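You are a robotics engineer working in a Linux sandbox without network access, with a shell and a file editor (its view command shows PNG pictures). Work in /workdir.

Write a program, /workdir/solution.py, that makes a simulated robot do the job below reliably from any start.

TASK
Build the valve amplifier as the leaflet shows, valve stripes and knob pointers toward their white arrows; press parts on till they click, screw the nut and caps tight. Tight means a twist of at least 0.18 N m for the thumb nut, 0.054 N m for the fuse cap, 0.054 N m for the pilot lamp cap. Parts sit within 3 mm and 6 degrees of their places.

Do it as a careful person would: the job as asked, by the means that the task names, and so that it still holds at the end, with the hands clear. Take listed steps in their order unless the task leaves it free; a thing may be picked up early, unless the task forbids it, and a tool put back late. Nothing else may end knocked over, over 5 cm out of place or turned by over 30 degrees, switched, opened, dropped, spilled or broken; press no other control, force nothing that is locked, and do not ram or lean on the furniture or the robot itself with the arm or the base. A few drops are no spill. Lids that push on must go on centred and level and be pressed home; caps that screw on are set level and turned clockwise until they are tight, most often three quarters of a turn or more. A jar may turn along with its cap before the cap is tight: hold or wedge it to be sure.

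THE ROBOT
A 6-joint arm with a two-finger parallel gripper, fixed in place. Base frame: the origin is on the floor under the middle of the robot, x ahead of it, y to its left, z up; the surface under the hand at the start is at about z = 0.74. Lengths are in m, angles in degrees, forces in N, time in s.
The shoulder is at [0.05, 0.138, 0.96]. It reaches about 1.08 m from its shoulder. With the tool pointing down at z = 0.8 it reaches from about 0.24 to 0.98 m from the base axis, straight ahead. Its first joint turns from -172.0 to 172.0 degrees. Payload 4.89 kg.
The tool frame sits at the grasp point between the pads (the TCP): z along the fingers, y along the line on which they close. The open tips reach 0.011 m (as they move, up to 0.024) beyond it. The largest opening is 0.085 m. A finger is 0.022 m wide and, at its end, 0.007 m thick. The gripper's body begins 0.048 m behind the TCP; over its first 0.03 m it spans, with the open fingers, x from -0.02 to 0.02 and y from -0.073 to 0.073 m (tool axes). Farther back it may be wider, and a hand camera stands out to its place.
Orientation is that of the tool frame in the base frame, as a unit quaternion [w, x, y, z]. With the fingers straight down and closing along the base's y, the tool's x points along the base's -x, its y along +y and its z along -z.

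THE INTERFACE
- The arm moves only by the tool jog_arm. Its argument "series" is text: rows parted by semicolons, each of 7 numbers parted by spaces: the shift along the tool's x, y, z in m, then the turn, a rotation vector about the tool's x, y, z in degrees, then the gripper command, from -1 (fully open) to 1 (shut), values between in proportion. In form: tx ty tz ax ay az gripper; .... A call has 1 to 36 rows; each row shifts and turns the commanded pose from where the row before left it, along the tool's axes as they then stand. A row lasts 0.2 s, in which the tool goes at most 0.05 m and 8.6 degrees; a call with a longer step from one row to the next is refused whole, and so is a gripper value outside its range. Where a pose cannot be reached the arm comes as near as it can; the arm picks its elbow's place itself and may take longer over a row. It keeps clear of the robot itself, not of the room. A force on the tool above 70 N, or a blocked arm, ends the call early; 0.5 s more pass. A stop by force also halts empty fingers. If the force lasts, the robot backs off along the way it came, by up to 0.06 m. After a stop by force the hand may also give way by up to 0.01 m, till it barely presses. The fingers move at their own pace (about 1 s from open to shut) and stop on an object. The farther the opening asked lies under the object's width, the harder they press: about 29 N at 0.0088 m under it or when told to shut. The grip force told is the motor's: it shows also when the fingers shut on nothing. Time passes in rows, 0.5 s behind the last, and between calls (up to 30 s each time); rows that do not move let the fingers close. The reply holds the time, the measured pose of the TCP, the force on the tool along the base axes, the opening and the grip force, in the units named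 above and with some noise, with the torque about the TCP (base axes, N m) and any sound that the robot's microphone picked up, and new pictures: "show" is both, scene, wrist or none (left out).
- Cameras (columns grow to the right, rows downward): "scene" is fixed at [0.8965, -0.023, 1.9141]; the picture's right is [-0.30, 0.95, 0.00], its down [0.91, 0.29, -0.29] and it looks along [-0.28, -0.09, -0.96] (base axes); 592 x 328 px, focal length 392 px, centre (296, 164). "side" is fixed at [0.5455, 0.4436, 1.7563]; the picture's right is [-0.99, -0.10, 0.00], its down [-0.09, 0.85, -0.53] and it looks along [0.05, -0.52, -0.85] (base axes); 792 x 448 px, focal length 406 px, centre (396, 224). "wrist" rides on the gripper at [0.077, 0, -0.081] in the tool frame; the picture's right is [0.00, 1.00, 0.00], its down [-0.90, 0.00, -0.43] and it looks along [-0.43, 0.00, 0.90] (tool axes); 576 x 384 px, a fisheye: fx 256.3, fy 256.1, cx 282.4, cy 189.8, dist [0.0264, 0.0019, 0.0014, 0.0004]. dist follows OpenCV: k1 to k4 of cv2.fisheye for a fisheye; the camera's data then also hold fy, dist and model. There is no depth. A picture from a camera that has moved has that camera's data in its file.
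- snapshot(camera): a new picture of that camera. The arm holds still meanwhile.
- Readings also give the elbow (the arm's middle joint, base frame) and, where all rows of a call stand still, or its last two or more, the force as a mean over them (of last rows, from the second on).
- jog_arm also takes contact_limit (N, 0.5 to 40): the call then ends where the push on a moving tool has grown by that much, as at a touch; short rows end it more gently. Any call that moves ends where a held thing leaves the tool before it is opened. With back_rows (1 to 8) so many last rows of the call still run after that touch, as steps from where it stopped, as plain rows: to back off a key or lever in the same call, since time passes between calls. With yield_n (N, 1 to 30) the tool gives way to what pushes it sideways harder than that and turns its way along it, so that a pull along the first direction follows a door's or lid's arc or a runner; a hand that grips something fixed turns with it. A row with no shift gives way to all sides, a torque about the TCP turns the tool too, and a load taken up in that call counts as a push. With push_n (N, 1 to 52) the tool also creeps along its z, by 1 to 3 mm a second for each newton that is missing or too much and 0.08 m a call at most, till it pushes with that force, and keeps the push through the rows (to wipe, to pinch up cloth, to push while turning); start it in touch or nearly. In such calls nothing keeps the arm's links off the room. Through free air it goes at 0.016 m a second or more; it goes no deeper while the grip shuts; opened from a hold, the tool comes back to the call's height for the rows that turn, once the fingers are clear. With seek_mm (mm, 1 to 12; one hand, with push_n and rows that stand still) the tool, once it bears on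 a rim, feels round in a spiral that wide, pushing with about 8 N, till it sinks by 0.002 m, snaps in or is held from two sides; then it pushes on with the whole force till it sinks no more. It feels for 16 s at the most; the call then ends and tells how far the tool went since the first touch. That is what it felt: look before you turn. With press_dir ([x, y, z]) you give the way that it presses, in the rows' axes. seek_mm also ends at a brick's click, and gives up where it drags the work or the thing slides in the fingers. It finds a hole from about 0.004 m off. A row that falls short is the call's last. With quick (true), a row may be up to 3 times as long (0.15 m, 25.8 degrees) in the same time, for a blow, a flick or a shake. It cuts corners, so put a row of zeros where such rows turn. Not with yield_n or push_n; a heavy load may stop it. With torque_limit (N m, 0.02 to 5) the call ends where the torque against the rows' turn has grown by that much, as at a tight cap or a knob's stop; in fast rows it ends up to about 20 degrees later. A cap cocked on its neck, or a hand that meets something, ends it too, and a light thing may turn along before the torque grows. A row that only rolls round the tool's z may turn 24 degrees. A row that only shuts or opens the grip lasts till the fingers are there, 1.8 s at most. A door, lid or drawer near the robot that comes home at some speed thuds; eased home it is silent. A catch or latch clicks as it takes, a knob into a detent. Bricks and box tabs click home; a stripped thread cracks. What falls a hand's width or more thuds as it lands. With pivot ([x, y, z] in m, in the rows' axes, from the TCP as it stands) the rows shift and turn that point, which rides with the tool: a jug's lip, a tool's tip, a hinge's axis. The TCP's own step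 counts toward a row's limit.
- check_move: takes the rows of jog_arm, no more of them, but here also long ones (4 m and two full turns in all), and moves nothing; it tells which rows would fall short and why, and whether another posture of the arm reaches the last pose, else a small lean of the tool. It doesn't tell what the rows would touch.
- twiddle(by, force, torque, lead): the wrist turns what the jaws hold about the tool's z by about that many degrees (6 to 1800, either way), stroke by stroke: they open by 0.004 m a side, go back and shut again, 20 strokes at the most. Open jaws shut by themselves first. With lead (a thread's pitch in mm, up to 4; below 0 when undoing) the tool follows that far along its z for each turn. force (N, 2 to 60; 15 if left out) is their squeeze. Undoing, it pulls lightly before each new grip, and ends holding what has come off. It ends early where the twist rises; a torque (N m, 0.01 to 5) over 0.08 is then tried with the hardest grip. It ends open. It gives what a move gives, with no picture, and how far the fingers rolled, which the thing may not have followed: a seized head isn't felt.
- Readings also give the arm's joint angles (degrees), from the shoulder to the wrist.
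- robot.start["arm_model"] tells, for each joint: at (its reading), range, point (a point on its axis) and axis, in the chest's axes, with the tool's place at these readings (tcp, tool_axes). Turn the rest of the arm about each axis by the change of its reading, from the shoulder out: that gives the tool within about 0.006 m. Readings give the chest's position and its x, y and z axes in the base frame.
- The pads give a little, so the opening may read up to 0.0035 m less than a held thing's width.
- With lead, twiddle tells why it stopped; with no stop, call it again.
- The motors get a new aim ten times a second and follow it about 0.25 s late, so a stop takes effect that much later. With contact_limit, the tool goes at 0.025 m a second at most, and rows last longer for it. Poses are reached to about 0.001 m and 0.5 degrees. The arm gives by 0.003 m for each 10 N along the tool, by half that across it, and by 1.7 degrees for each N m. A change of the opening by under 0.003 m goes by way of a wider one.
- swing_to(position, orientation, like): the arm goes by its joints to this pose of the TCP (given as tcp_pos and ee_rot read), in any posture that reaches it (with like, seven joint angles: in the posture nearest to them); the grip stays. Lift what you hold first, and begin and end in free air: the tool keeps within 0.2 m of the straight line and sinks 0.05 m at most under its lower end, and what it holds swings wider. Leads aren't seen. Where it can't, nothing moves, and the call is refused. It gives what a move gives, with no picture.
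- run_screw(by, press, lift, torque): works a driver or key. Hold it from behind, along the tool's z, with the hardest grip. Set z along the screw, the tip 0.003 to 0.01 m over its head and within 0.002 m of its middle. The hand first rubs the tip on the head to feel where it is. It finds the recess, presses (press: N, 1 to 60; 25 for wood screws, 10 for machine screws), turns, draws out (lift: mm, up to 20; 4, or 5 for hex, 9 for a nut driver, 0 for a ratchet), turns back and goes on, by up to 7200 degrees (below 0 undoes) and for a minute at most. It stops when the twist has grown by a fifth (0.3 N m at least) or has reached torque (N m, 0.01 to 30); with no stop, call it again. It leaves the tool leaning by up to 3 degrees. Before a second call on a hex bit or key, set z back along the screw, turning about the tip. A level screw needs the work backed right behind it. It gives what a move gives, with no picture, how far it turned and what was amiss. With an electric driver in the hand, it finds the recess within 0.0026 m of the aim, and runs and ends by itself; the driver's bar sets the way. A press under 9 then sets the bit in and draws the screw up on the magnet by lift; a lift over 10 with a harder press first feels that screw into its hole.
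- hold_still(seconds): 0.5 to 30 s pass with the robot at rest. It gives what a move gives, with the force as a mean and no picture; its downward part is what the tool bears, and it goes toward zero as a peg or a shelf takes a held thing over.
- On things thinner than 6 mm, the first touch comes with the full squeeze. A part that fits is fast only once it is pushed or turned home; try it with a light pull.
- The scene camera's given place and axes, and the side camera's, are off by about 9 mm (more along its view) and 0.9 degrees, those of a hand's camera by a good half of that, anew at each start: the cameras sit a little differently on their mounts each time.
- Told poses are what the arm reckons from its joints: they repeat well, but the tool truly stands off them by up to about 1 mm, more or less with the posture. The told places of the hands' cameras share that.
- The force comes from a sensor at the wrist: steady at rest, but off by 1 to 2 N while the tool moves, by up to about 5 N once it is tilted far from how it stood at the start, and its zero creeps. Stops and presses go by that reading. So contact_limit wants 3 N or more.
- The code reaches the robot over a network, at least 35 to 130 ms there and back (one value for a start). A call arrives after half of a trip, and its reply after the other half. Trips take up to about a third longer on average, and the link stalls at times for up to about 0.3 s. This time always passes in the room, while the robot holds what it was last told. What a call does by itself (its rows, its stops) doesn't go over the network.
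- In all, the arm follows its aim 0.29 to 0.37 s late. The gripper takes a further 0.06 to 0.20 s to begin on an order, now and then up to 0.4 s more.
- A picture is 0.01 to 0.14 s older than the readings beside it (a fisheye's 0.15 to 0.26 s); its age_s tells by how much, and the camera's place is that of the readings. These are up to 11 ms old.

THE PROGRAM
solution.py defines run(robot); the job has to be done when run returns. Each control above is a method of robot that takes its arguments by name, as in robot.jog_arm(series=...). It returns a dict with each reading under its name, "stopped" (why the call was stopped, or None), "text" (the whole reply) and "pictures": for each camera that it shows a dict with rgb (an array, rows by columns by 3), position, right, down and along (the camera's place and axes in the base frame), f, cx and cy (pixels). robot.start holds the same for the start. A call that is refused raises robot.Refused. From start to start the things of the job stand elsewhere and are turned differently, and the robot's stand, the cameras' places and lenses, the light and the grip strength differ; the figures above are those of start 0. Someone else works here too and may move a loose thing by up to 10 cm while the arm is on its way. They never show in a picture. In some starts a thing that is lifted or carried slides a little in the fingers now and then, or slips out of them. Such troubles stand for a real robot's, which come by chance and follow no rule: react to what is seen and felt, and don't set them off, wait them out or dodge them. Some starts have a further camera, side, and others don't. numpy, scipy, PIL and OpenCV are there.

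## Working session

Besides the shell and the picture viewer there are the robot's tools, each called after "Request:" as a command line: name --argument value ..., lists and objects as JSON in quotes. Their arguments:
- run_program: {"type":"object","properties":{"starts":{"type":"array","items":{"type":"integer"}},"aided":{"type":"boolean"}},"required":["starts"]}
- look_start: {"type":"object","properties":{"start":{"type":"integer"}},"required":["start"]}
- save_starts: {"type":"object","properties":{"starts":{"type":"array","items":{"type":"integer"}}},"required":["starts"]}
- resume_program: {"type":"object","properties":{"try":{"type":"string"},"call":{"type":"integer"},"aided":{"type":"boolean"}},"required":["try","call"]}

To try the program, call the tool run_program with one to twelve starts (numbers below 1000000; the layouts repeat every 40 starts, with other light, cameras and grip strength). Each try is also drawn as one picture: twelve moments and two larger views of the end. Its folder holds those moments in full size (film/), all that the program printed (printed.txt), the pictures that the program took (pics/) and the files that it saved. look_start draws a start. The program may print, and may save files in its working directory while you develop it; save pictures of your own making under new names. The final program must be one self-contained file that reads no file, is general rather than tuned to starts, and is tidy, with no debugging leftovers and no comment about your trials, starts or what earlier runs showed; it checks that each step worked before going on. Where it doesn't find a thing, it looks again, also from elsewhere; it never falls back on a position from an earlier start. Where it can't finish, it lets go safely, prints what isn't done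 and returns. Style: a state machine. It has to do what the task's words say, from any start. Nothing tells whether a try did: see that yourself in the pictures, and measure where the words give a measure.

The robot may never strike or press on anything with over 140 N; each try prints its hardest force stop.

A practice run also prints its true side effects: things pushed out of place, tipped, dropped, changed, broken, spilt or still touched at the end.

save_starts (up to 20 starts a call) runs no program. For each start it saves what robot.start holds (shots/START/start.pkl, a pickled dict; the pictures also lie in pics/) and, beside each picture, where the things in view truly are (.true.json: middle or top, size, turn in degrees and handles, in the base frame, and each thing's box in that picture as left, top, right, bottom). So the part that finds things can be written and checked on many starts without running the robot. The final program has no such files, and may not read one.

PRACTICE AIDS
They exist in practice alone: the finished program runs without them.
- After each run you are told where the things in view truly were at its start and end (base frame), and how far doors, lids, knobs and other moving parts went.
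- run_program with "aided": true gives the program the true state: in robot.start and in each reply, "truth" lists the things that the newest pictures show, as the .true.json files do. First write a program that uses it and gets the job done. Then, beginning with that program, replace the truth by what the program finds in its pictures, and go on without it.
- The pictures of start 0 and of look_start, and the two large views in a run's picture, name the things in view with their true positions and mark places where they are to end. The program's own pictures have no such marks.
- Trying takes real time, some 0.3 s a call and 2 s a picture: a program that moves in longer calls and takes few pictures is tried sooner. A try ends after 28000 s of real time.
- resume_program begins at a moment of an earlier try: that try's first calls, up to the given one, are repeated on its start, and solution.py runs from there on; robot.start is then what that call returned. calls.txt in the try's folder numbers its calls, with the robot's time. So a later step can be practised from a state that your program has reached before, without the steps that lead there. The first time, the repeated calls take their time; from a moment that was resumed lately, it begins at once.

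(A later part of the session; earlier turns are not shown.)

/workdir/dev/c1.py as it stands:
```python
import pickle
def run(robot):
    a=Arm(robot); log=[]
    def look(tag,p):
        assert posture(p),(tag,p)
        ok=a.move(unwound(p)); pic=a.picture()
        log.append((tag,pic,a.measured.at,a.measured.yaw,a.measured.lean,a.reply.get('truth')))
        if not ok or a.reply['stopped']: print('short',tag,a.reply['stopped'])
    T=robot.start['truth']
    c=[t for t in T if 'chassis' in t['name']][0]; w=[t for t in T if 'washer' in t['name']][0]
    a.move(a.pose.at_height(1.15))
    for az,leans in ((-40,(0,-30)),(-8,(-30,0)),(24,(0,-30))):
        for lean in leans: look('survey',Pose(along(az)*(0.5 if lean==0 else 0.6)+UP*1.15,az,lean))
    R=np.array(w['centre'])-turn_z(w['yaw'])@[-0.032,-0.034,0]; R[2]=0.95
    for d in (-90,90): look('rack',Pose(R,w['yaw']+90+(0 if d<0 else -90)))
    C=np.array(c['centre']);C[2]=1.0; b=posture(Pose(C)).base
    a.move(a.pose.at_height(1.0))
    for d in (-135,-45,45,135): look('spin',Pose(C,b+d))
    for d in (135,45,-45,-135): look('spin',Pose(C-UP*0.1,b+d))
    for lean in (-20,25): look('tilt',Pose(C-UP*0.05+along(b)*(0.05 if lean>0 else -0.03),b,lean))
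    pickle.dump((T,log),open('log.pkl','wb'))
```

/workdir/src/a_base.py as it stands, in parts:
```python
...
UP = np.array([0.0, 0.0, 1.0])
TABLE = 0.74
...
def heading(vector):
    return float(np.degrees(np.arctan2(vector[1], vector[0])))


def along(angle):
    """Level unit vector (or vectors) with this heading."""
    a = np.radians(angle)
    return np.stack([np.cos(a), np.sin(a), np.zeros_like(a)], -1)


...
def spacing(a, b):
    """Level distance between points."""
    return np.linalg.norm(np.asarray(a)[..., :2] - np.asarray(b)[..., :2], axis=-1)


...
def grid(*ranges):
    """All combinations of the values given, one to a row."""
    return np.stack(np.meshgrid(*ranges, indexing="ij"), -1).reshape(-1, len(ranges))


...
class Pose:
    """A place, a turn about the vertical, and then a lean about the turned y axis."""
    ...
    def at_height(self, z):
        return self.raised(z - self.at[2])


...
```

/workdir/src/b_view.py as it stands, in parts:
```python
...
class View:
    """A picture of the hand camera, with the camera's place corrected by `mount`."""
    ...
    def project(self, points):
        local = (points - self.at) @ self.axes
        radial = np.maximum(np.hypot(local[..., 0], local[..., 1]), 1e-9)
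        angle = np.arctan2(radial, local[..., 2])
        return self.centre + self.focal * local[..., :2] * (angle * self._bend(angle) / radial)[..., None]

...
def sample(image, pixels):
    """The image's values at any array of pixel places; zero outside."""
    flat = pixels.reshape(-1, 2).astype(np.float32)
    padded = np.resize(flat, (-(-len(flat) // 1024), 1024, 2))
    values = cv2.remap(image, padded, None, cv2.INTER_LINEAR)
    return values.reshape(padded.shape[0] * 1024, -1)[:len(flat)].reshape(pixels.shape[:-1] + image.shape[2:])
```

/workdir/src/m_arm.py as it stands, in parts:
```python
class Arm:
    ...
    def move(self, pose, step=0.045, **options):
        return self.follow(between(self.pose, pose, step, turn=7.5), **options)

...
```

Request:
run_program --starts '[0,4]' --aided true

```text
start 0: the program ran to its end; ended at 71 s after 38 calls; force stops 0; side effects: none; picture: runs/014_start0/film.png
truly, at the start (base frame, m): amplifier chassis middle [0.706, -0.184, 0.793], turned -91.0 degrees; ring transformer middle [0.738, -0.429, 0.755], turned -68.0 degrees; clamping washer middle [0.543, 0.208, 0.773], turned -110.0 degrees; rectifier valve middle [0.565, 0.268, 0.802], turned -90.0 degrees; power valve middle [0.607, 0.184, 0.794], turned -125.0 degrees; power valve middle [0.629, 0.245, 0.794], turned -80.0 degrees; small valve middle [0.563, 0.064, 0.783], turned -135.0 degrees; small valve middle [0.499, 0.087, 0.783], turned -100.0 degrees; valve shield middle [0.541, -0.337, 0.772], turned 13.0 degrees; valve shield middle [0.694, -0.592, 0.772], turned -158.0 degrees; can capacitor middle [0.758, -0.608, 0.765], turned 66.0 degrees; can capacitor middle [0.837, -0.485, 0.765], turned -8.0 degrees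; red knob middle [0.551, -0.537, 0.75], turned 139.0 degrees; cream knob middle [0.885, -0.644, 0.75], turned -81.0 degrees; cream knob middle [0.443, -0.564, 0.75], turned 98.0 degrees; black knob middle [0.631, -0.61, 0.75], turned -25.0 degrees
truly, at the end (base frame, m): amplifier chassis middle [0.706, -0.184, 0.793], turned -91.0 degrees; ring transformer middle [0.738, -0.429, 0.755], turned -68.0 degrees; clamping washer middle [0.543, 0.208, 0.773], turned -110.0 degrees; fuse middle [0.521, 0.148, 0.768], turned -110.0 degrees; rectifier valve middle [0.565, 0.268, 0.802], turned -90.0 degrees; power valve middle [0.607, 0.184, 0.794], turned -125.0 degrees; power valve middle [0.629, 0.245, 0.794], turned -80.0 degrees; small valve middle [0.563, 0.064, 0.783], turned -135.0 degrees; small valve middle [0.499, 0.087, 0.783], turned -100.0 degrees; valve shield middle [0.541, -0.337, 0.772], turned 13.0 degrees; valve shield middle [0.694, -0.592, 0.772], turned -158.0 degrees; can capacitor middle [0.758, -0.608, 0.765], turned 66.0 degrees; can capacitor middle [0.837, -0.485, 0.765], turned -8.0 degrees; red knob middle [0.551, -0.537, 0.75], turned 139.0 degrees; cream knob middle [0.885, -0.644, 0.75], turned -81.0 degrees; cream knob middle [0.443, -0.564, 0.75], turned 98.0 degrees

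start 4: the program ran to its end; ended at 74 s after 38 calls; force stops 0; side effects: none; picture: runs/014_start4/film.png
truly, at the start (base frame, m): amplifier chassis middle [0.57, -0.395, 0.793], turned -138.0 degrees; ring transformer middle [0.321, -0.255, 0.755], turned 88.0 degrees; clamping washer middle [0.688, -0.002, 0.773], turned -120.0 degrees; fuse middle [0.656, -0.058, 0.768], turned -120.0 degrees; rectifier valve middle [0.72, 0.054, 0.802], turned -100.0 degrees; power valve middle [0.747, -0.036, 0.794], turned -135.0 degrees; power valve middle [0.779, 0.02, 0.794], turned -90.0 degrees; small valve middle [0.684, -0.147, 0.783], turned -145.0 degrees; small valve middle [0.625, -0.113, 0.783], turned -110.0 degrees; valve shield middle [0.356, -0.566, 0.772], turned 43.0 degrees; valve shield middle [0.231, -0.574, 0.772], turned 104.0 degrees; can capacitor middle [0.476, -0.612, 0.765], turned -104.0 degrees; can capacitor middle [0.265, -0.381, 0.765], turned 5.0 degrees; red knob middle [0.278, -0.463, 0.75], turned 59.0 degrees; cream knob middle [0.447, -0.73, 0.75], turned -85.0 degrees; cream knob middle [0.372, -0.796, 0.75], turned 4.0 degrees
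truly, at the end (base frame, m): amplifier chassis middle [0.57, -0.395, 0.793], turned -138.0 degrees; ring transformer middle [0.321, -0.255, 0.755], turned 88.0 degrees; clamping washer middle [0.688, -0.002, 0.773], turned -120.0 degrees; fuse middle [0.656, -0.058, 0.768], turned -120.0 degrees; rectifier valve middle [0.72, 0.054, 0.802], turned -100.0 degrees; power valve middle [0.747, -0.036, 0.794], turned -135.0 degrees; power valve middle [0.779, 0.02, 0.794], turned -90.0 degrees; small valve middle [0.684, -0.147, 0.783], turned -145.0 degrees; small valve middle [0.625, -0.113, 0.783], turned -110.0 degrees; valve shield middle [0.356, -0.566, 0.772], turned 43.0 degrees; valve shield middle [0.231, -0.574, 0.772], turned 104.0 degrees; can capacitor middle [0.476, -0.612, 0.765], turned -104.0 degrees; can capacitor middle [0.265, -0.381, 0.765], turned 5.0 degrees; red knob middle [0.278, -0.463, 0.75], turned 59.0 degrees; cream knob middle [0.447, -0.73, 0.75], turned -85.0 degrees; cream knob middle [0.372, -0.796, 0.75], turned 4.0 degrees
```

```bash
cd /workdir; python - <<'EOF'
import pickle,cv2,numpy as np,glob
rows=[]
for d in sorted(glob.glob('runs/01[45]_*')):
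    T,L=pickle.load(open(d+'/log.pkl','rb'))
    ims=[l[1]['rgb'] for l in L[:6]]
    rows+= [np.hstack(ims[:3]),np.hstack(ims[3:])]
cv2.imwrite('v/a.png',np.vstack(rows)[...,::-1])
EOF
```

```text
(no output)
```

View /workdir/v/a.png

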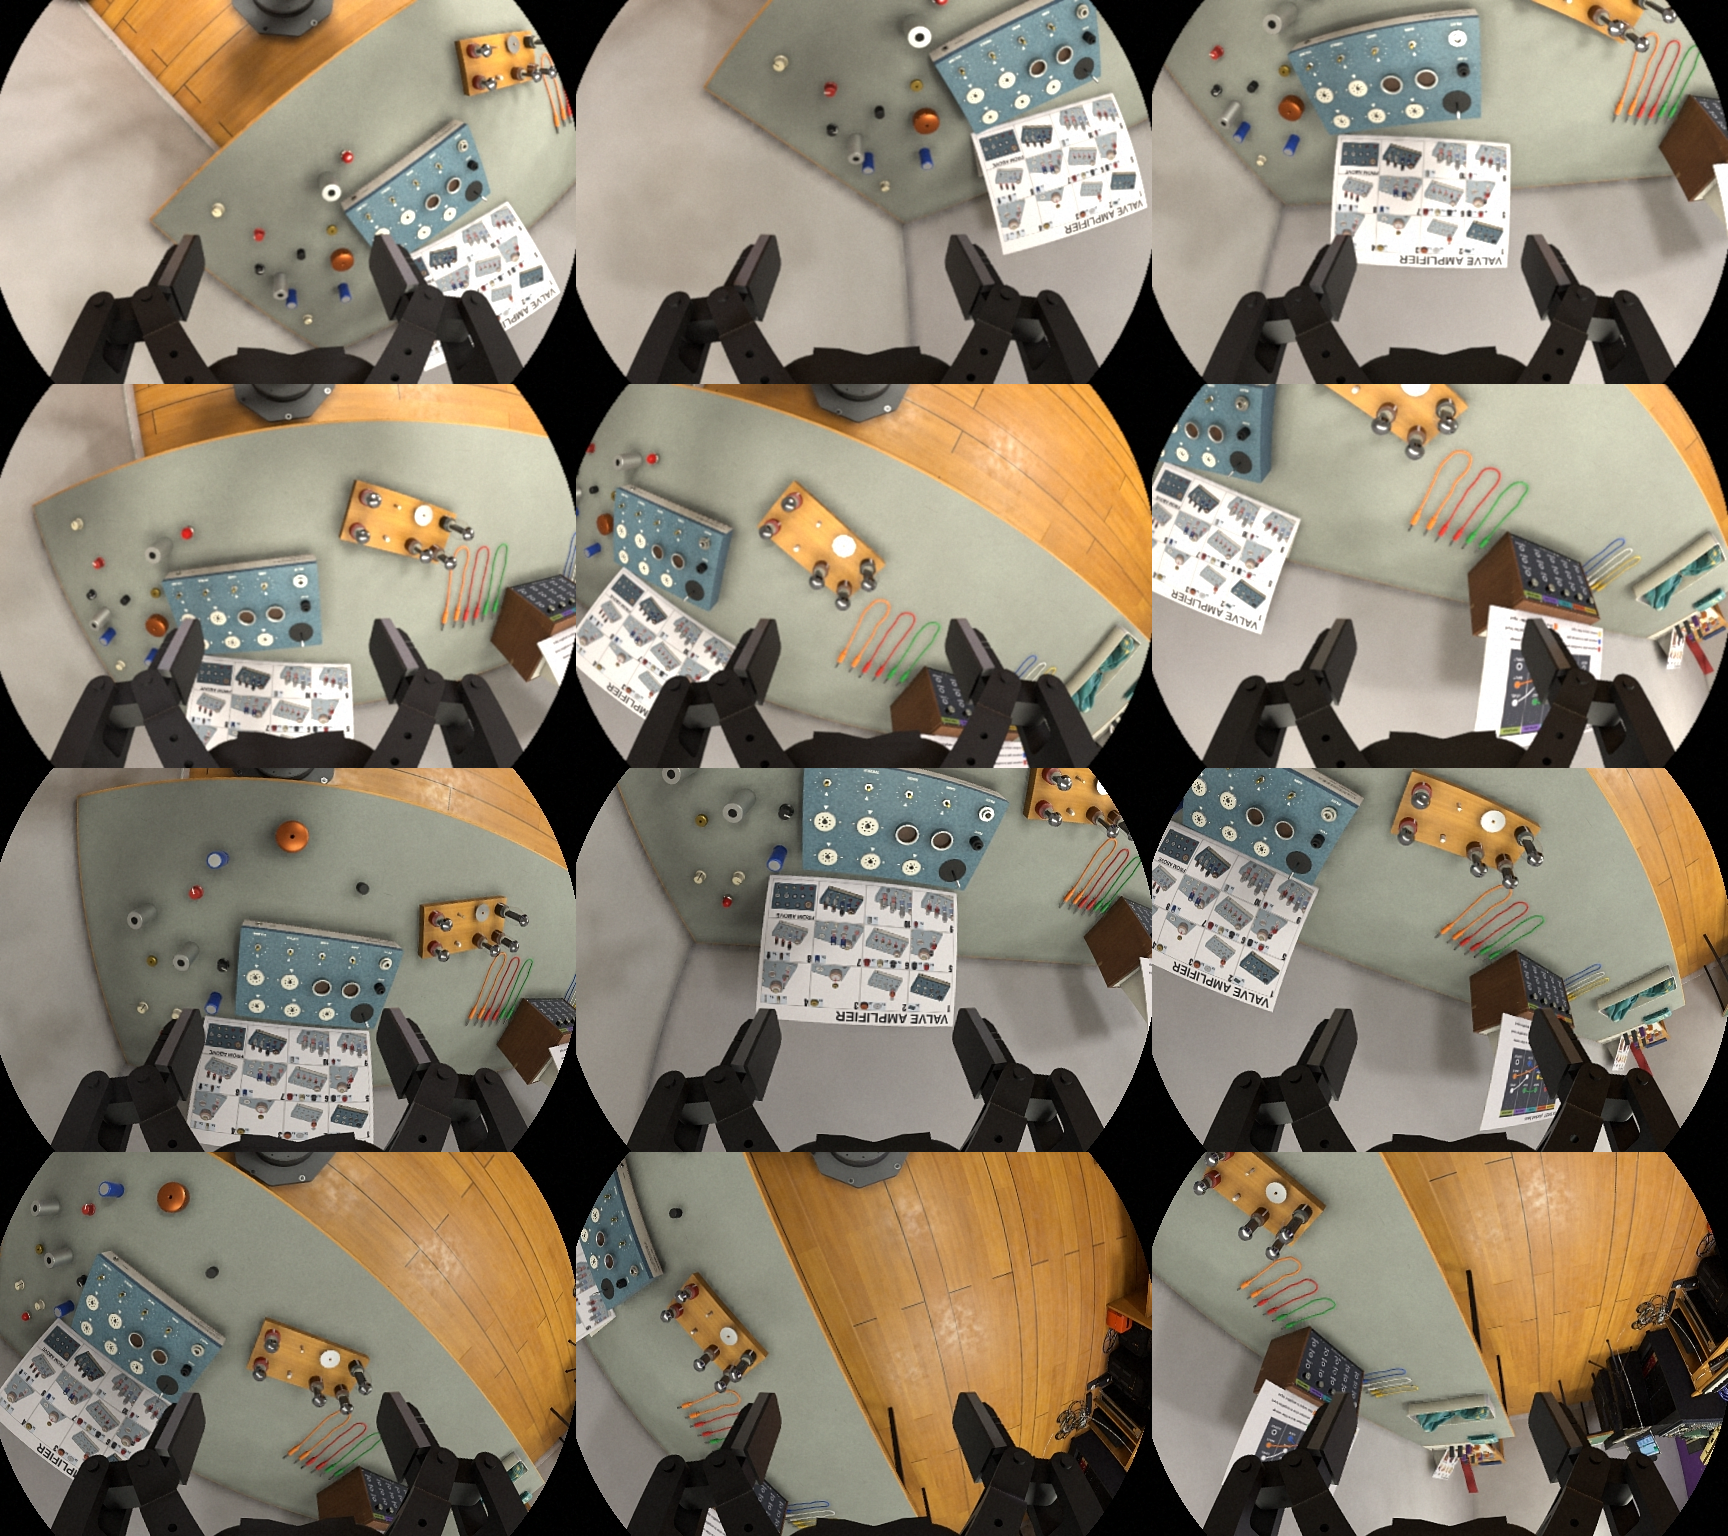

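```bash
cd /workdir; python - <<'EOF'
import pickle,glob
for d in sorted(glob.glob('runs/014_*')):
    T,L=pickle.load(open(d+'/log.pkl','rb'))
    for l in L[:8]: print(l[0],len(l[5] or []),sorted(set(t['name'].split()[-1][:3]+t['name'][:2] for t in l[5] or [])))
EOF
python - <<'EOF'
s=open('/workdir/dev/c1.py').read()
s=s.replace("    pickle.dump","""    a.move(a.pose.at_height(1.06))
    seen=[]
    for l in log:
        for t in l[5] or []:
            if any(n in t['name'] for n in('knob','shield','capac','transf','nut',' cap')) and not any(spacing(t['centre'],u['centre'])<0.01 for u in seen): seen.append(t)
    seen.sort(key=lambda t:np.hypot(*t['centre'][:2]))
    P=np.array([t['centre'] for t in seen]); m=P.mean(0); az=heading(m)
    for r,lean in ((0.55,0),(0.68,-15)):
        look('mid',Pose(along(az)*r+UP*1.02,az,lean))
    for t in seen:
        p=np.array(t['centre']); r=np.hypot(*p[:2])
        if r<0.8 and p[1]>P[:,1].min()+0.06:
            p[2]=0.90; look('near',Pose(p,heading(p)))
    pickle.dump""")
open('/workdir/dev/c1.py','w').write(s)
EOF
cat src/a_base.py src/b_view.py src/k_kin.py src/m_arm.py dev/c1.py > solution.py
```

```text
survey 16 ['capca', 'chaam', 'fusfu', 'knocr', 'knore', 'shiva', 'trari', 'valpo', 'valre', 'valsm', 'wascl']
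survey 16 ['capca', 'chaam', 'knobl', 'knocr', 'knore', 'shiva', 'trari', 'valpo', 'valre', 'valsm', 'wascl']
survey 16 ['capca', 'chaam', 'fusfu', 'knocr', 'knore', 'shiva', 'trari', 'valpo', 'valre', 'valsm', 'wascl']
survey 16 ['capca', 'chaam', 'knobl', 'knocr', 'knore', 'shiva', 'trari', 'valpo', 'valre', 'valsm', 'wascl']
survey 16 ['capca', 'chaam', 'knobl', 'knocr', 'knore', 'shiva', 'trari', 'valpo', 'valre', 'valsm', 'wascl']
survey 16 ['capca', 'chaam', 'fusfu', 'knocr', 'knore', 'shiva', 'trari', 'valpo', 'valre', 'valsm', 'wascl']
rack 16 ['capca', 'chaam', 'fusfu', 'knocr', 'knore', 'shiva', 'trari', 'valpo', 'valre', 'valsm', 'wascl']
rack 16 ['capca', 'chaam', 'fusfu', 'knocr', 'knore', 'shiva', 'trari', 'valpo', 'valre', 'valsm', 'wascl']
survey 16 ['capca', 'chaam', 'fusfu', 'knocr', 'knore', 'shiva', 'trari', 'valpo', 'valre', 'valsm', 'wascl']
survey 16 ['capca', 'chaam', 'fusfu', 'knocr', 'knore', 'shiva', 'trari', 'valpo', 'valre', 'valsm', 'wascl']
survey 16 ['capca', 'chaam', 'fusfu', 'knocr', 'knore', 'shiva', 'trari', 'valpo', 'valre', 'valsm', 'wascl']
survey 16 ['capca', 'chaam', 'fusfu', 'knocr', 'knore', 'shiva', 'trari', 'valpo', 'valre', 'valsm', 'wascl']
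survey 16 ['capca', 'chaam', 'fusfu', 'knocr', 'knore', 'shiva', 'trari', 'valpo', 'valre', 'valsm', 'wascl']
survey 16 ['capca', 'chaam', 'fusfu', 'knocr', 'knore', 'shiva', 'trari', 'valpo', 'valre', 'valsm', 'wascl']
rack 16 ['capca', 'chaam', 'fusfu', 'knocr', 'knore', 'shiva', 'trari', 'valpo', 'valre', 'valsm', 'wascl']
rack 16 ['capca', 'chaam', 'fusfu', 'knocr', 'knore', 'shiva', 'trari', 'valpo', 'valre', 'valsm', 'wascl']
```

Request:
run_program --starts '[1,6,7,10,12,17,28,38]' --aided true

```text
start 1: the program ran to its end; ended at 88 s after 49 calls; force stops 0; side effects: none; picture: runs/015_start1/film.png
truly, at the start (base frame, m): amplifier chassis middle [0.721, 0.012, 0.793], turned 170.0 degrees; ring transformer middle [0.787, -0.233, 0.755], turned -99.0 degrees; clamping washer middle [0.665, 0.357, 0.773], turned -108.0 degrees; rectifier valve middle [0.685, 0.418, 0.802], turned -88.0 degrees; power valve middle [0.73, 0.336, 0.794], turned -123.0 degrees; power valve middle [0.749, 0.397, 0.794], turned -78.0 degrees; small valve middle [0.69, 0.215, 0.783], turned -133.0 degrees; small valve middle [0.625, 0.235, 0.783], turned -98.0 degrees; valve shield middle [0.956, -0.534, 0.772], turned -173.0 degrees; valve shield middle [0.66, -0.36, 0.772], turned 108.0 degrees; can capacitor middle [0.704, -0.451, 0.765], turned 61.0 degrees; can capacitor middle [0.757, -0.533, 0.765], turned 45.0 degrees; red knob middle [0.635, -0.205, 0.75], turned 62.0 degrees; cream knob middle [0.886, -0.177, 0.75], turned 104.0 degrees; cream knob middle [0.803, -0.33, 0.75], turned -19.0 degrees; black knob middle [0.709, -0.221, 0.75], turned -28.0 degrees
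truly, at the end (base frame, m): amplifier chassis middle [0.721, 0.012, 0.793], turned 170.0 degrees; ring transformer middle [0.787, -0.233, 0.755], turned -99.0 degrees; clamping washer middle [0.665, 0.357, 0.773], turned -108.0 degrees; rectifier valve middle [0.685, 0.418, 0.802], turned -88.0 degrees; power valve middle [0.73, 0.336, 0.794], turned -123.0 degrees; power valve middle [0.749, 0.397, 0.794], turned -78.0 degrees; small valve middle [0.69, 0.215, 0.783], turned -133.0 degrees; small valve middle [0.625, 0.235, 0.783], turned -98.0 degrees; valve shield middle [0.956, -0.534, 0.772], turned -173.0 degrees; valve shield middle [0.66, -0.36, 0.772], turned 108.0 degrees; can capacitor middle [0.704, -0.451, 0.765], turned 61.0 degrees; can capacitor middle [0.757, -0.533, 0.765], turned 45.0 degrees; red knob middle [0.635, -0.205, 0.75], turned 62.0 degrees; cream knob middle [0.886, -0.177, 0.75], turned 104.0 degrees; cream knob middle [0.803, -0.33, 0.75], turned -19.0 degrees; black knob middle [0.709, -0.221, 0.75], turned -28.0 degrees

start 6: the program ran to its end; ended at 88 s after 49 calls; force stops 0; side effects: none; picture: runs/015_start6/film.png
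truly, at the start (base frame, m): amplifier chassis middle [0.569, -0.153, 0.793], turned 15.0 degrees; ring transformer middle [0.894, -0.498, 0.755], turned -15.0 degrees; clamping washer middle [0.49, 0.17, 0.773], turned -68.0 degrees; fuse middle [0.514, 0.111, 0.768], turned -68.0 degrees; rectifier valve middle [0.466, 0.23, 0.802], turned -48.0 degrees; power valve middle [0.553, 0.195, 0.794], turned -83.0 degrees; power valve middle [0.529, 0.255, 0.794], turned -38.0 degrees; small valve middle [0.6, 0.077, 0.783], turned -93.0 degrees; small valve middle [0.537, 0.051, 0.783], turned -58.0 degrees; valve shield middle [0.685, -0.535, 0.772], turned -2.0 degrees; valve shield middle [0.729, -0.365, 0.772], turned -148.0 degrees; can capacitor middle [0.453, -0.546, 0.765], turned -167.0 degrees; can capacitor middle [0.648, -0.451, 0.765], turned 69.0 degrees; red knob middle [0.793, -0.516, 0.75], turned 78.0 degrees; cream knob middle [0.653, -0.637, 0.75], turned -8.0 degrees; cream knob middle [0.429, -0.381, 0.75], turned 86.0 degrees
truly, at the end (base frame, m): amplifier chassis middle [0.569, -0.153, 0.793], turned 15.0 degrees; ring transformer middle [0.894, -0.498, 0.755], turned -15.0 degrees; clamping washer middle [0.49, 0.17, 0.773], turned -68.0 degrees; rectifier valve middle [0.466, 0.23, 0.802], turned -48.0 degrees; power valve middle [0.553, 0.195, 0.794], turned -83.0 degrees; power valve middle [0.529, 0.255, 0.794], turned -38.0 degrees; small valve middle [0.6, 0.077, 0.783], turned -93.0 degrees; small valve middle [0.537, 0.051, 0.783], turned -58.0 degrees; valve shield middle [0.685, -0.535, 0.772], turned -2.0 degrees; valve shield middle [0.729, -0.365, 0.772], turned -148.0 degrees; can capacitor middle [0.453, -0.546,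 0.765], turned -167.0 degrees; can capacitor middle [0.648, -0.451, 0.765], turned 69.0 degrees; red knob middle [0.793, -0.516, 0.75], turned 78.0 degrees; cream knob middle [0.653, -0.637, 0.75], turned -8.0 degrees; cream knob middle [0.429, -0.381, 0.75], turned 86.0 degrees; black knob middle [0.809, -0.357, 0.75], turned 59.0 degrees

start 7: the program ran to its end; ended at 101 s after 59 calls; force stops 0; side effects: none; picture: runs/015_start7/film.png
truly, at the start (base frame, m): amplifier chassis middle [0.547, -0.033, 0.793], turned -179.0 degrees; ring transformer middle [0.645, -0.294, 0.755], turned -73.0 degrees; clamping washer middle [0.463, 0.254, 0.773], turned -66.0 degrees; fuse middle [0.489, 0.195, 0.768], turned -66.0 degrees; rectifier valve middle [0.437, 0.312, 0.802], turned -46.0 degrees; power valve middle [0.525, 0.282, 0.794], turned -81.0 degrees; power valve middle [0.499, 0.34, 0.794], turned -36.0 degrees; small valve middle [0.577, 0.165, 0.783], turned -91.0 degrees; small valve middle [0.515, 0.137, 0.783], turned -56.0 degrees; valve shield middle [0.544, -0.183, 0.772], turned -95.0 degrees; valve shield middle [0.54, -0.439, 0.772], turned -127.0 degrees; can capacitor middle [0.38, -0.422, 0.765], turned -93.0 degrees; can capacitor middle [0.591, -0.515, 0.765], turned -153.0 degrees; red knob middle [0.475, -0.276, 0.75], turned 126.0 degrees; cream knob middle [0.551, -0.377, 0.75], turned 3.0 degrees; cream knob middle [0.628, -0.454, 0.75], turned -157.0 degrees
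truly, at the end (base frame, m): amplifier chassis middle [0.547, -0.033, 0.793], turned -179.0 degrees; ring transformer middle [0.645, -0.294, 0.755], turned -73.0 degrees; clamping washer middle [0.463, 0.254, 0.773], turned -66.0 degrees; rectifier valve middle [0.437, 0.312, 0.802], turned -46.0 degrees; power valve middle [0.525, 0.282, 0.794], turned -81.0 degrees; power valve middle [0.499, 0.34, 0.794], turned -36.0 degrees; small valve middle [0.577, 0.165, 0.783], turned -91.0 degrees; small valve middle [0.515, 0.137, 0.783], turned -56.0 degrees; valve shield middle [0.544, -0.183, 0.772], turned -95.0 degrees; valve shield middle [0.54, -0.439, 0.772], turned -127.0 degrees; can capacitor middle [0.38, -0.422, 0.765], turned -93.0 degrees; can capacitor middle [0.591, -0.515, 0.765], turned -153.0 degrees; red knob middle [0.475, -0.276, 0.75], turned 126.0 degrees; cream knob middle [0.551, -0.377, 0.75], turned 3.0 degrees; cream knob middle [0.628, -0.454, 0.75], turned -157.0 degrees; black knob middle [0.476, -0.446, 0.75], turned 13.0 degrees

start 10: the program ran to its end; ended at 78 s after 45 calls; force stops 0; side effects: none; picture: runs/015_start10/film.png
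truly, at the start (base frame, m): amplifier chassis middle [0.663, -0.172, 0.793], turned 10.0 degrees; ring transformer middle [0.873, -0.544, 0.755], turned -89.0 degrees; clamping washer middle [0.701, 0.131, 0.773], turned -92.0 degrees; fuse middle [0.699, 0.067, 0.768], turned -92.0 degrees; rectifier valve middle [0.703, 0.194, 0.802], turned -72.0 degrees; power valve middle [0.769, 0.129, 0.794], turned -107.0 degrees; power valve middle [0.771, 0.193, 0.794], turned -62.0 degrees; small valve middle [0.766, 0.001, 0.783], turned -117.0 degrees; small valve middle [0.698, 0.003, 0.783], turned -82.0 degrees; valve shield middle [0.83, -0.339, 0.772], turned -167.0 degrees; valve shield middle [0.63, -0.49, 0.772], turned 46.0 degrees; can capacitor middle [0.793, -0.477, 0.765], turned -94.0 degrees; can capacitor middle [0.685, -0.614, 0.765], turned -150.0 degrees; red knob middle [0.824, -0.738, 0.75], turned 99.0 degrees; cream knob middle [0.693, -0.721, 0.75], turned -75.0 degrees; cream knob middle [0.794, -0.417, 0.75], turned 135.0 degrees
truly, at the end (base frame, m): amplifier chassis middle [0.663, -0.172, 0.793], turned 10.0 degrees; ring transformer middle [0.873, -0.544, 0.755], turned -89.0 degrees; clamping washer middle [0.701, 0.131, 0.773], turned -92.0 degrees; fuse middle [0.699, 0.067, 0.768], turned -92.0 degrees; rectifier valve middle [0.703, 0.194, 0.802], turned -72.0 degrees; power valve middle [0.769, 0.129, 0.794], turned -107.0 degrees; power valve middle [0.771, 0.193, 0.794], turned -62.0 degrees; small valve middle [0.766, 0.001, 0.783], turned -117.0 degrees; small valve middle [0.698, 0.003, 0.783], turned -82.0 degrees; valve shield middle [0.83, -0.339, 0.772], turned -167.0 degrees; valve shield middle [0.63, -0.49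, 0.772], turned 46.0 degrees; can capacitor middle [0.793, -0.477, 0.765], turned -94.0 degrees; can capacitor middle [0.685, -0.614, 0.765], turned -150.0 degrees; red knob middle [0.824, -0.738, 0.75], turned 99.0 degrees; cream knob middle [0.693, -0.721, 0.75], turned -75.0 degrees; cream knob middle [0.794, -0.417, 0.75], turned 135.0 degrees

start 12: the program ran to its end; ended at 86 s after 47 calls; force stops 0; side effects: none; picture: runs/015_start12/film.png
truly, at the start (base frame, m): amplifier chassis middle [0.568, -0.181, 0.793], turned 158.0 degrees; ring transformer middle [0.916, -0.452, 0.755], turned 151.0 degrees; clamping washer middle [0.673, 0.185, 0.773], turned -118.0 degrees; fuse middle [0.643, 0.129, 0.768], turned -118.0 degrees; rectifier valve middle [0.703, 0.242, 0.802], turned -98.0 degrees; power valve middle [0.733, 0.154, 0.794], turned -133.0 degrees; power valve middle [0.763, 0.21, 0.794], turned -88.0 degrees; small valve middle [0.673, 0.04, 0.783], turned -143.0 degrees; small valve middle [0.613, 0.072, 0.783], turned -108.0 degrees; valve shield middle [0.766, -0.525, 0.772], turned -46.0 degrees; valve shield middle [0.705, -0.435, 0.772], turned 93.0 degrees; can capacitor middle [0.553, -0.576, 0.765], turned -156.0 degrees; can capacitor middle [0.588, -0.385, 0.765], turned -50.0 degrees; red knob middle [0.621, -0.623, 0.75], turned 3.0 degrees; cream knob middle [0.629, -0.518, 0.75], turned -110.0 degrees; cream knob middle [0.536, -0.655, 0.75], turned 123.0 degrees
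truly, at the end (base frame, m): amplifier chassis middle [0.568, -0.181, 0.793], turned 158.0 degrees; ring transformer middle [0.916, -0.452, 0.755], turned 151.0 degrees; clamping washer middle [0.673, 0.185, 0.773], turned -118.0 degrees; fuse middle [0.643, 0.129, 0.768], turned -118.0 degrees; rectifier valve middle [0.703, 0.242, 0.802], turned -98.0 degrees; power valve middle [0.733, 0.154, 0.794], turned -133.0 degrees; power valve middle [0.763, 0.21, 0.794], turned -88.0 degrees; small valve middle [0.673, 0.04, 0.783], turned -143.0 degrees; small valve middle [0.613, 0.072, 0.783], turned -108.0 degrees; valve shield middle [0.766, -0.525, 0.772], turned -46.0 degrees; valve shield middle [0.705, -0.435, 0.772], turned 93.0 degrees; can capacitor middle [0.553, -0.576, 0.765], turned -156.0 degrees; can capacitor middle [0.588, -0.385, 0.765], turned -50.0 degrees; red knob middle [0.621, -0.623, 0.75], turned 3.0 degrees; cream knob middle [0.629, -0.518, 0.75], turned -110.0 degrees; cream knob middle [0.536, -0.655, 0.75], turned 123.0 degrees

start 17: the program ran to its end; ended at 83 s after 51 calls; force stops 0; side effects: none; picture: runs/015_start17/film.png
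truly, at the start (base frame, m): amplifier chassis middle [0.509, -0.117, 0.793], turned 0.0 degrees; ring transformer middle [0.568, -0.571, 0.755], turned 125.0 degrees; clamping washer middle [0.463, 0.191, 0.773], turned -98.0 degrees; fuse middle [0.454, 0.128, 0.768], turned -98.0 degrees; rectifier valve middle [0.472, 0.255, 0.802], turned -78.0 degrees; power valve middle [0.53, 0.182, 0.794], turned -113.0 degrees; power valve middle [0.539, 0.245, 0.794], turned -68.0 degrees; small valve middle [0.512, 0.055, 0.783], turned -123.0 degrees; small valve middle [0.445, 0.065, 0.783], turned -88.0 degrees; valve shield middle [0.486, -0.306, 0.772], turned -159.0 degrees; valve shield middle [0.724, -0.405, 0.772], turned -79.0 degrees; can capacitor middle [0.688, -0.689, 0.765], turned -112.0 degrees; can capacitor middle [0.656, -0.269, 0.765], turned 80.0 degrees; red knob middle [0.517, -0.372, 0.75], turned -34.0 degrees; cream knob middle [0.578, -0.314, 0.75], turned 51.0 degrees; cream knob middle [0.79, -0.48, 0.75], turned -13.0 degrees
truly, at the end (base frame, m): amplifier chassis middle [0.509, -0.117, 0.793], turned 0.0 degrees; ring transformer middle [0.568, -0.571, 0.755], turned 125.0 degrees; clamping washer middle [0.463, 0.191, 0.773], turned -98.0 degrees; rectifier valve middle [0.472, 0.255, 0.802], turned -78.0 degrees; power valve middle [0.53, 0.182, 0.794], turned -113.0 degrees; power valve middle [0.539, 0.245, 0.794], turned -68.0 degrees; small valve middle [0.512, 0.055, 0.783], turned -123.0 degrees; small valve middle [0.445, 0.065, 0.783], turned -88.0 degrees; valve shield middle [0.486, -0.306, 0.772], turned -159.0 degrees; valve shield middle [0.724, -0.405, 0.772], turned -79.0 degrees; can capacitor middle [0.688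, -0.689, 0.765], turned -112.0 degrees; can capacitor middle [0.656, -0.269, 0.765], turned 80.0 degrees; red knob middle [0.517, -0.372, 0.75], turned -34.0 degrees; cream knob middle [0.578, -0.314, 0.75], turned 51.0 degrees; cream knob middle [0.79, -0.48, 0.75], turned -13.0 degrees; black knob middle [0.76, -0.547, 0.75], turned -180.0 degrees

start 28: the program crashed; ended at 65 s after 36 calls; force stops 0; side effects: none; picture: runs/015_start28/film.png
truly, at the start (base frame, m): amplifier chassis middle [0.788, -0.141, 0.793], turned -84.0 degrees; ring transformer middle [0.543, -0.473, 0.755], turned 119.0 degrees; clamping washer middle [0.739, 0.239, 0.773], turned -87.0 degrees; fuse middle [0.742, 0.175, 0.768], turned -87.0 degrees; rectifier valve middle [0.737, 0.303, 0.802], turned -67.0 degrees; power valve middle [0.807, 0.242, 0.794], turned -102.0 degrees; power valve middle [0.805, 0.306, 0.794], turned -57.0 degrees; small valve middle [0.813, 0.114, 0.783], turned -112.0 degrees; small valve middle [0.745, 0.111, 0.783], turned -77.0 degrees; valve shield middle [0.942, -0.543, 0.772], turned -125.0 degrees; valve shield middle [0.955, -0.472, 0.772], turned 21.0 degrees; can capacitor middle [0.591, -0.381, 0.765], turned 116.0 degrees; can capacitor middle [0.821, -0.501, 0.765], turned 162.0 degrees; red knob middle [0.617, -0.612, 0.75], turned 113.0 degrees; cream knob middle [0.582, -0.136, 0.75], turned 48.0 degrees; cream knob middle [0.7, -0.433, 0.75], turned 91.0 degrees
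truly, at the end (base frame, m): amplifier chassis middle [0.788, -0.141, 0.793], turned -84.0 degrees; ring transformer middle [0.543, -0.473, 0.755], turned 119.0 degrees; clamping washer middle [0.739, 0.239, 0.773], turned -87.0 degrees; fuse middle [0.742, 0.175, 0.768], turned -87.0 degrees; rectifier valve middle [0.737, 0.303, 0.802], turned -67.0 degrees; power valve middle [0.807, 0.242, 0.794], turned -102.0 degrees; power valve middle [0.805, 0.306, 0.794], turned -57.0 degrees; small valve middle [0.813, 0.114, 0.783], turned -112.0 degrees; small valve middle [0.745, 0.111, 0.783], turned -77.0 degrees; valve shield middle [0.942, -0.543, 0.772], turned -125.0 degrees; valve shield middle [0.955, -0.472, 0.772], turned 21.0 degrees; can capacitor middle [0.591, -0.381, 0.765], turned 116.0 degrees; can capacitor middle [0.821, -0.501, 0.765], turned 162.0 degrees; red knob middle [0.617, -0.612, 0.75], turned 113.0 degrees; cream knob middle [0.582, -0.136, 0.75], turned 48.0 degrees; cream knob middle [0.7, -0.433, 0.75], turned 91.0 degrees
Traceback (most recent call last):
  File "solution.py", line 309, in run
    for lean in (-20,25): look('tilt',Pose(C-UP*0.05+along(b)*(0.05 if lean>0 else -0.03),b,lean))
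                          ~~~~^^^^^^^^^^^^^^^^^^^^^^^^^^^^^^^^^^^^^^^^^^^^^^^^^^^^^^^^^^^^^^^^^^^^
  File "solution.py", line 294, in look
    assert posture(p),(tag,p)
           ~~~~~~~^^^
AssertionError: ('tilt', Pose(at=array([ 0.83456158, -0.1592214 ,  0.95      ]), yaw=np.float64(-21.372390359325614), lean=25))

start 38: the program ran to its end; ended at 88 s after 51 calls; force stops 0; side effects: none; picture: runs/015_start38/film.png
truly, at the start (base frame, m): amplifier chassis middle [0.6, -0.168, 0.793], turned -92.0 degrees; ring transformer middle [0.7, -0.38, 0.755], turned -88.0 degrees; clamping washer middle [0.55, 0.168, 0.773], turned -83.0 degrees; fuse middle [0.558, 0.105, 0.768], turned -83.0 degrees; rectifier valve middle [0.543, 0.232, 0.802], turned -63.0 degrees; power valve middle [0.618, 0.176, 0.794], turned -98.0 degrees; power valve middle [0.61, 0.24, 0.794], turned -53.0 degrees; small valve middle [0.633, 0.049, 0.783], turned -108.0 degrees; small valve middle [0.566, 0.041, 0.783], turned -73.0 degrees; valve shield middle [0.539, -0.438, 0.772], turned 58.0 degrees; valve shield middle [0.665, -0.661, 0.772], turned 41.0 degrees; can capacitor middle [0.562, -0.578, 0.765], turned -81.0 degrees; can capacitor middle [0.469, -0.377, 0.765], turned -13.0 degrees; red knob middle [0.686, -0.568, 0.75], turned -45.0 degrees; cream knob middle [0.385, -0.079, 0.75], turned 75.0 degrees; cream knob middle [0.463, -0.608, 0.75], turned 61.0 degrees
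truly, at the end (base frame, m): amplifier chassis middle [0.6, -0.168, 0.793], turned -92.0 degrees; ring transformer middle [0.7, -0.38, 0.755], turned -88.0 degrees; clamping washer middle [0.55, 0.168, 0.773], turned -83.0 degrees; fuse middle [0.558, 0.105, 0.768], turned -83.0 degrees; rectifier valve middle [0.543, 0.232, 0.802], turned -63.0 degrees; power valve middle [0.618, 0.176, 0.794], turned -98.0 degrees; power valve middle [0.61, 0.24, 0.794], turned -53.0 degrees; small valve middle [0.633, 0.049, 0.783], turned -108.0 degrees; small valve middle [0.566, 0.041, 0.783], turned -73.0 degrees; valve shield middle [0.539, -0.438, 0.772], turned 58.0 degrees; valve shield middle [0.665, -0.661, 0.772], turned 41.0 degrees; can capacitor middle [0.562, -0.578, 0.765], turned -81.0 degrees; can capacitor middle [0.469, -0.377, 0.765], turned -13.0 degrees; red knob middle [0.686, -0.568, 0.75], turned -45.0 degrees; cream knob middle [0.385, -0.079, 0.75], turned 75.0 degrees; cream knob middle [0.463, -0.608, 0.75], turned 61.0 degrees
```

```bash
cd /workdir; cat > dev/lib.py <<'EOF'
import glob,pickle,sys,time
for _f in sorted(glob.glob('/workdir/src/*.py')): exec(compile(open(_f).read(),_f,'exec'))
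def datasets(pat='runs/01[45]_*'):
    for d in sorted(glob.glob(pat)):
        try: T,L=pickle.load(open(d+'/log.pkl','rb'))
        except FileNotFoundError: continue
        T=list(T)
        for l in L:
            for t in l[5] or []:
                if not any(spacing(t['centre'],u['centre'])<0.005 for u in T): T.append(t)
        yield d,T,L
def save(n,im): cv2.imwrite('/workdir/v/'+n+'.png',np.clip(im,0,255).astype(np.uint8)[...,::-1] if im.ndim==3 else np.clip(im,0,255).astype(np.uint8))
def tile(T,n):
    T=list(T)
    while len(T)%n: T.append(T[0]*0)
    return np.vstack([np.hstack(T[i:i+n]) for i in range(0,len(T),n)])
EOF
cat > dev/t1.py <<'EOF'
exec(open('/workdir/dev/lib.py').read())
out=[]
for d,T,L in datasets():
    out.append(L[0][1]['rgb']); 
    names=[t['name'] for t in T]; print(d,len(T),[n for n in set(names) if 'cap' in n or 'nut' in n or 'bulb' in n])
save('a',tile(out,3))
EOF
python dev/t1.py
```

```text
runs/014_start0 17 ['can capacitor']
runs/014_start4 16 ['can capacitor']
runs/015_start1 17 ['can capacitor']
runs/015_start10 16 ['can capacitor']
runs/015_start12 16 ['can capacitor']
runs/015_start17 17 ['can capacitor']
runs/015_start38 16 ['can capacitor']
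runs/015_start6 17 ['can capacitor']
runs/015_start7 17 ['can capacitor']
```

View /workdir/v/a.png

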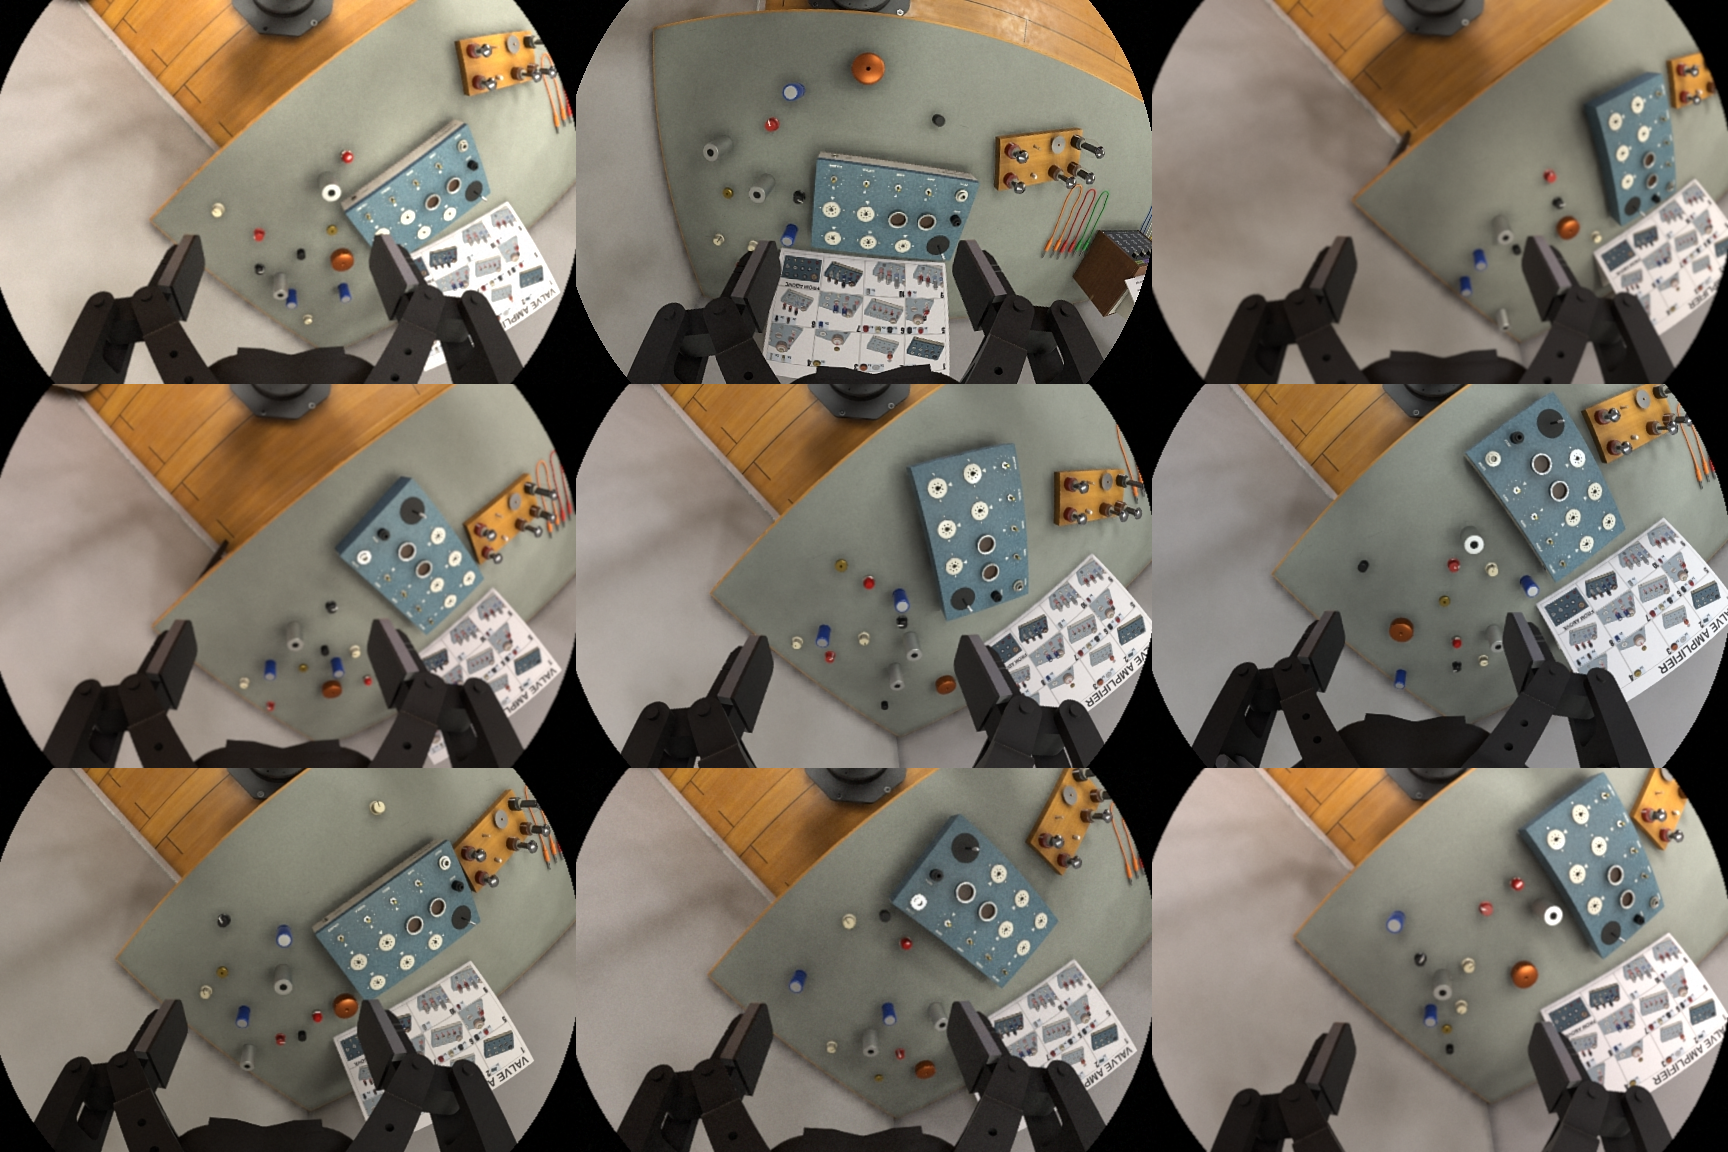

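```bash
cd /workdir; cat > dev/t2.py <<'EOF'
exec(open('/workdir/dev/lib.py').read())
def feats(rgb):
    L=np.log(rgb.astype(np.float32)+8); return np.dstack([L[...,0]-L[...,1],L[...,2]-L[...,1],L[...,1]])
rows=[]
for d,T,L in datasets():
    V=[View(l[1]) for l in L[:6]]
    g=grid(np.arange(.45,.85,.01),np.arange(-50,30,1.5)); P=along(g[:,1])*g[:,:1]+UP*TABLE
    S=[]
    for v in V:
        uv=v.project(P); ok=(uv[:,1]>5)&(uv[:,1]<220)&(abs(uv[:,0]-282)<230); S.append(sample(feats(v.rgb),uv[ok]))
    S=np.vstack(S); m=np.median(S,0)
    for r in (0.15,0.08,0.05,0.04,0.04): m=np.median(S[np.linalg.norm(S[:,:2]-m[:2],axis=1)<r],0)
    near=np.linalg.norm(S[:,:2]-m[:2],axis=1)<0.05
    print(d,np.round(m,3),near.mean().round(2),S[near].std(0).round(3))
    for k in (0,1):
        F=cv2.GaussianBlur(feats(V[k].rgb),(0,0),0.8)-m
        rows.append(np.dstack([128+F[...,0]*600,128+F[...,2]*60,128+F[...,1]*600]))
save('a',tile(rows[::2][:6]+rows[1::2][:3],3))
EOF
python dev/t2.py
```

```text
runs/014_start0 [ 0.011 -0.122  5.159] 0.64 [0.009 0.009 0.186]
runs/014_start4 [-0.01  -0.108  5.027] 0.5 [0.009 0.01  0.187]
runs/015_start1 [ 0.018 -0.116  4.861] 0.67 [0.007 0.008 0.193]
runs/015_start10 [ 0.021 -0.109  5.041] 0.6 [0.008 0.009 0.197]
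runs/015_start12 [-0.016 -0.084  4.976] 0.6 [0.009 0.009 0.223]
runs/015_start17 [-0.031 -0.067  4.974] 0.57 [0.009 0.009 0.216]
runs/015_start38 [ 0.006 -0.119  4.972] 0.59 [0.01  0.01  0.238]
runs/015_start6 [ 0.    -0.098  4.878] 0.62 [0.012 0.012 0.208]
runs/015_start7 [ 0.011 -0.087  5.025] 0.64 [0.009 0.009 0.238]
```

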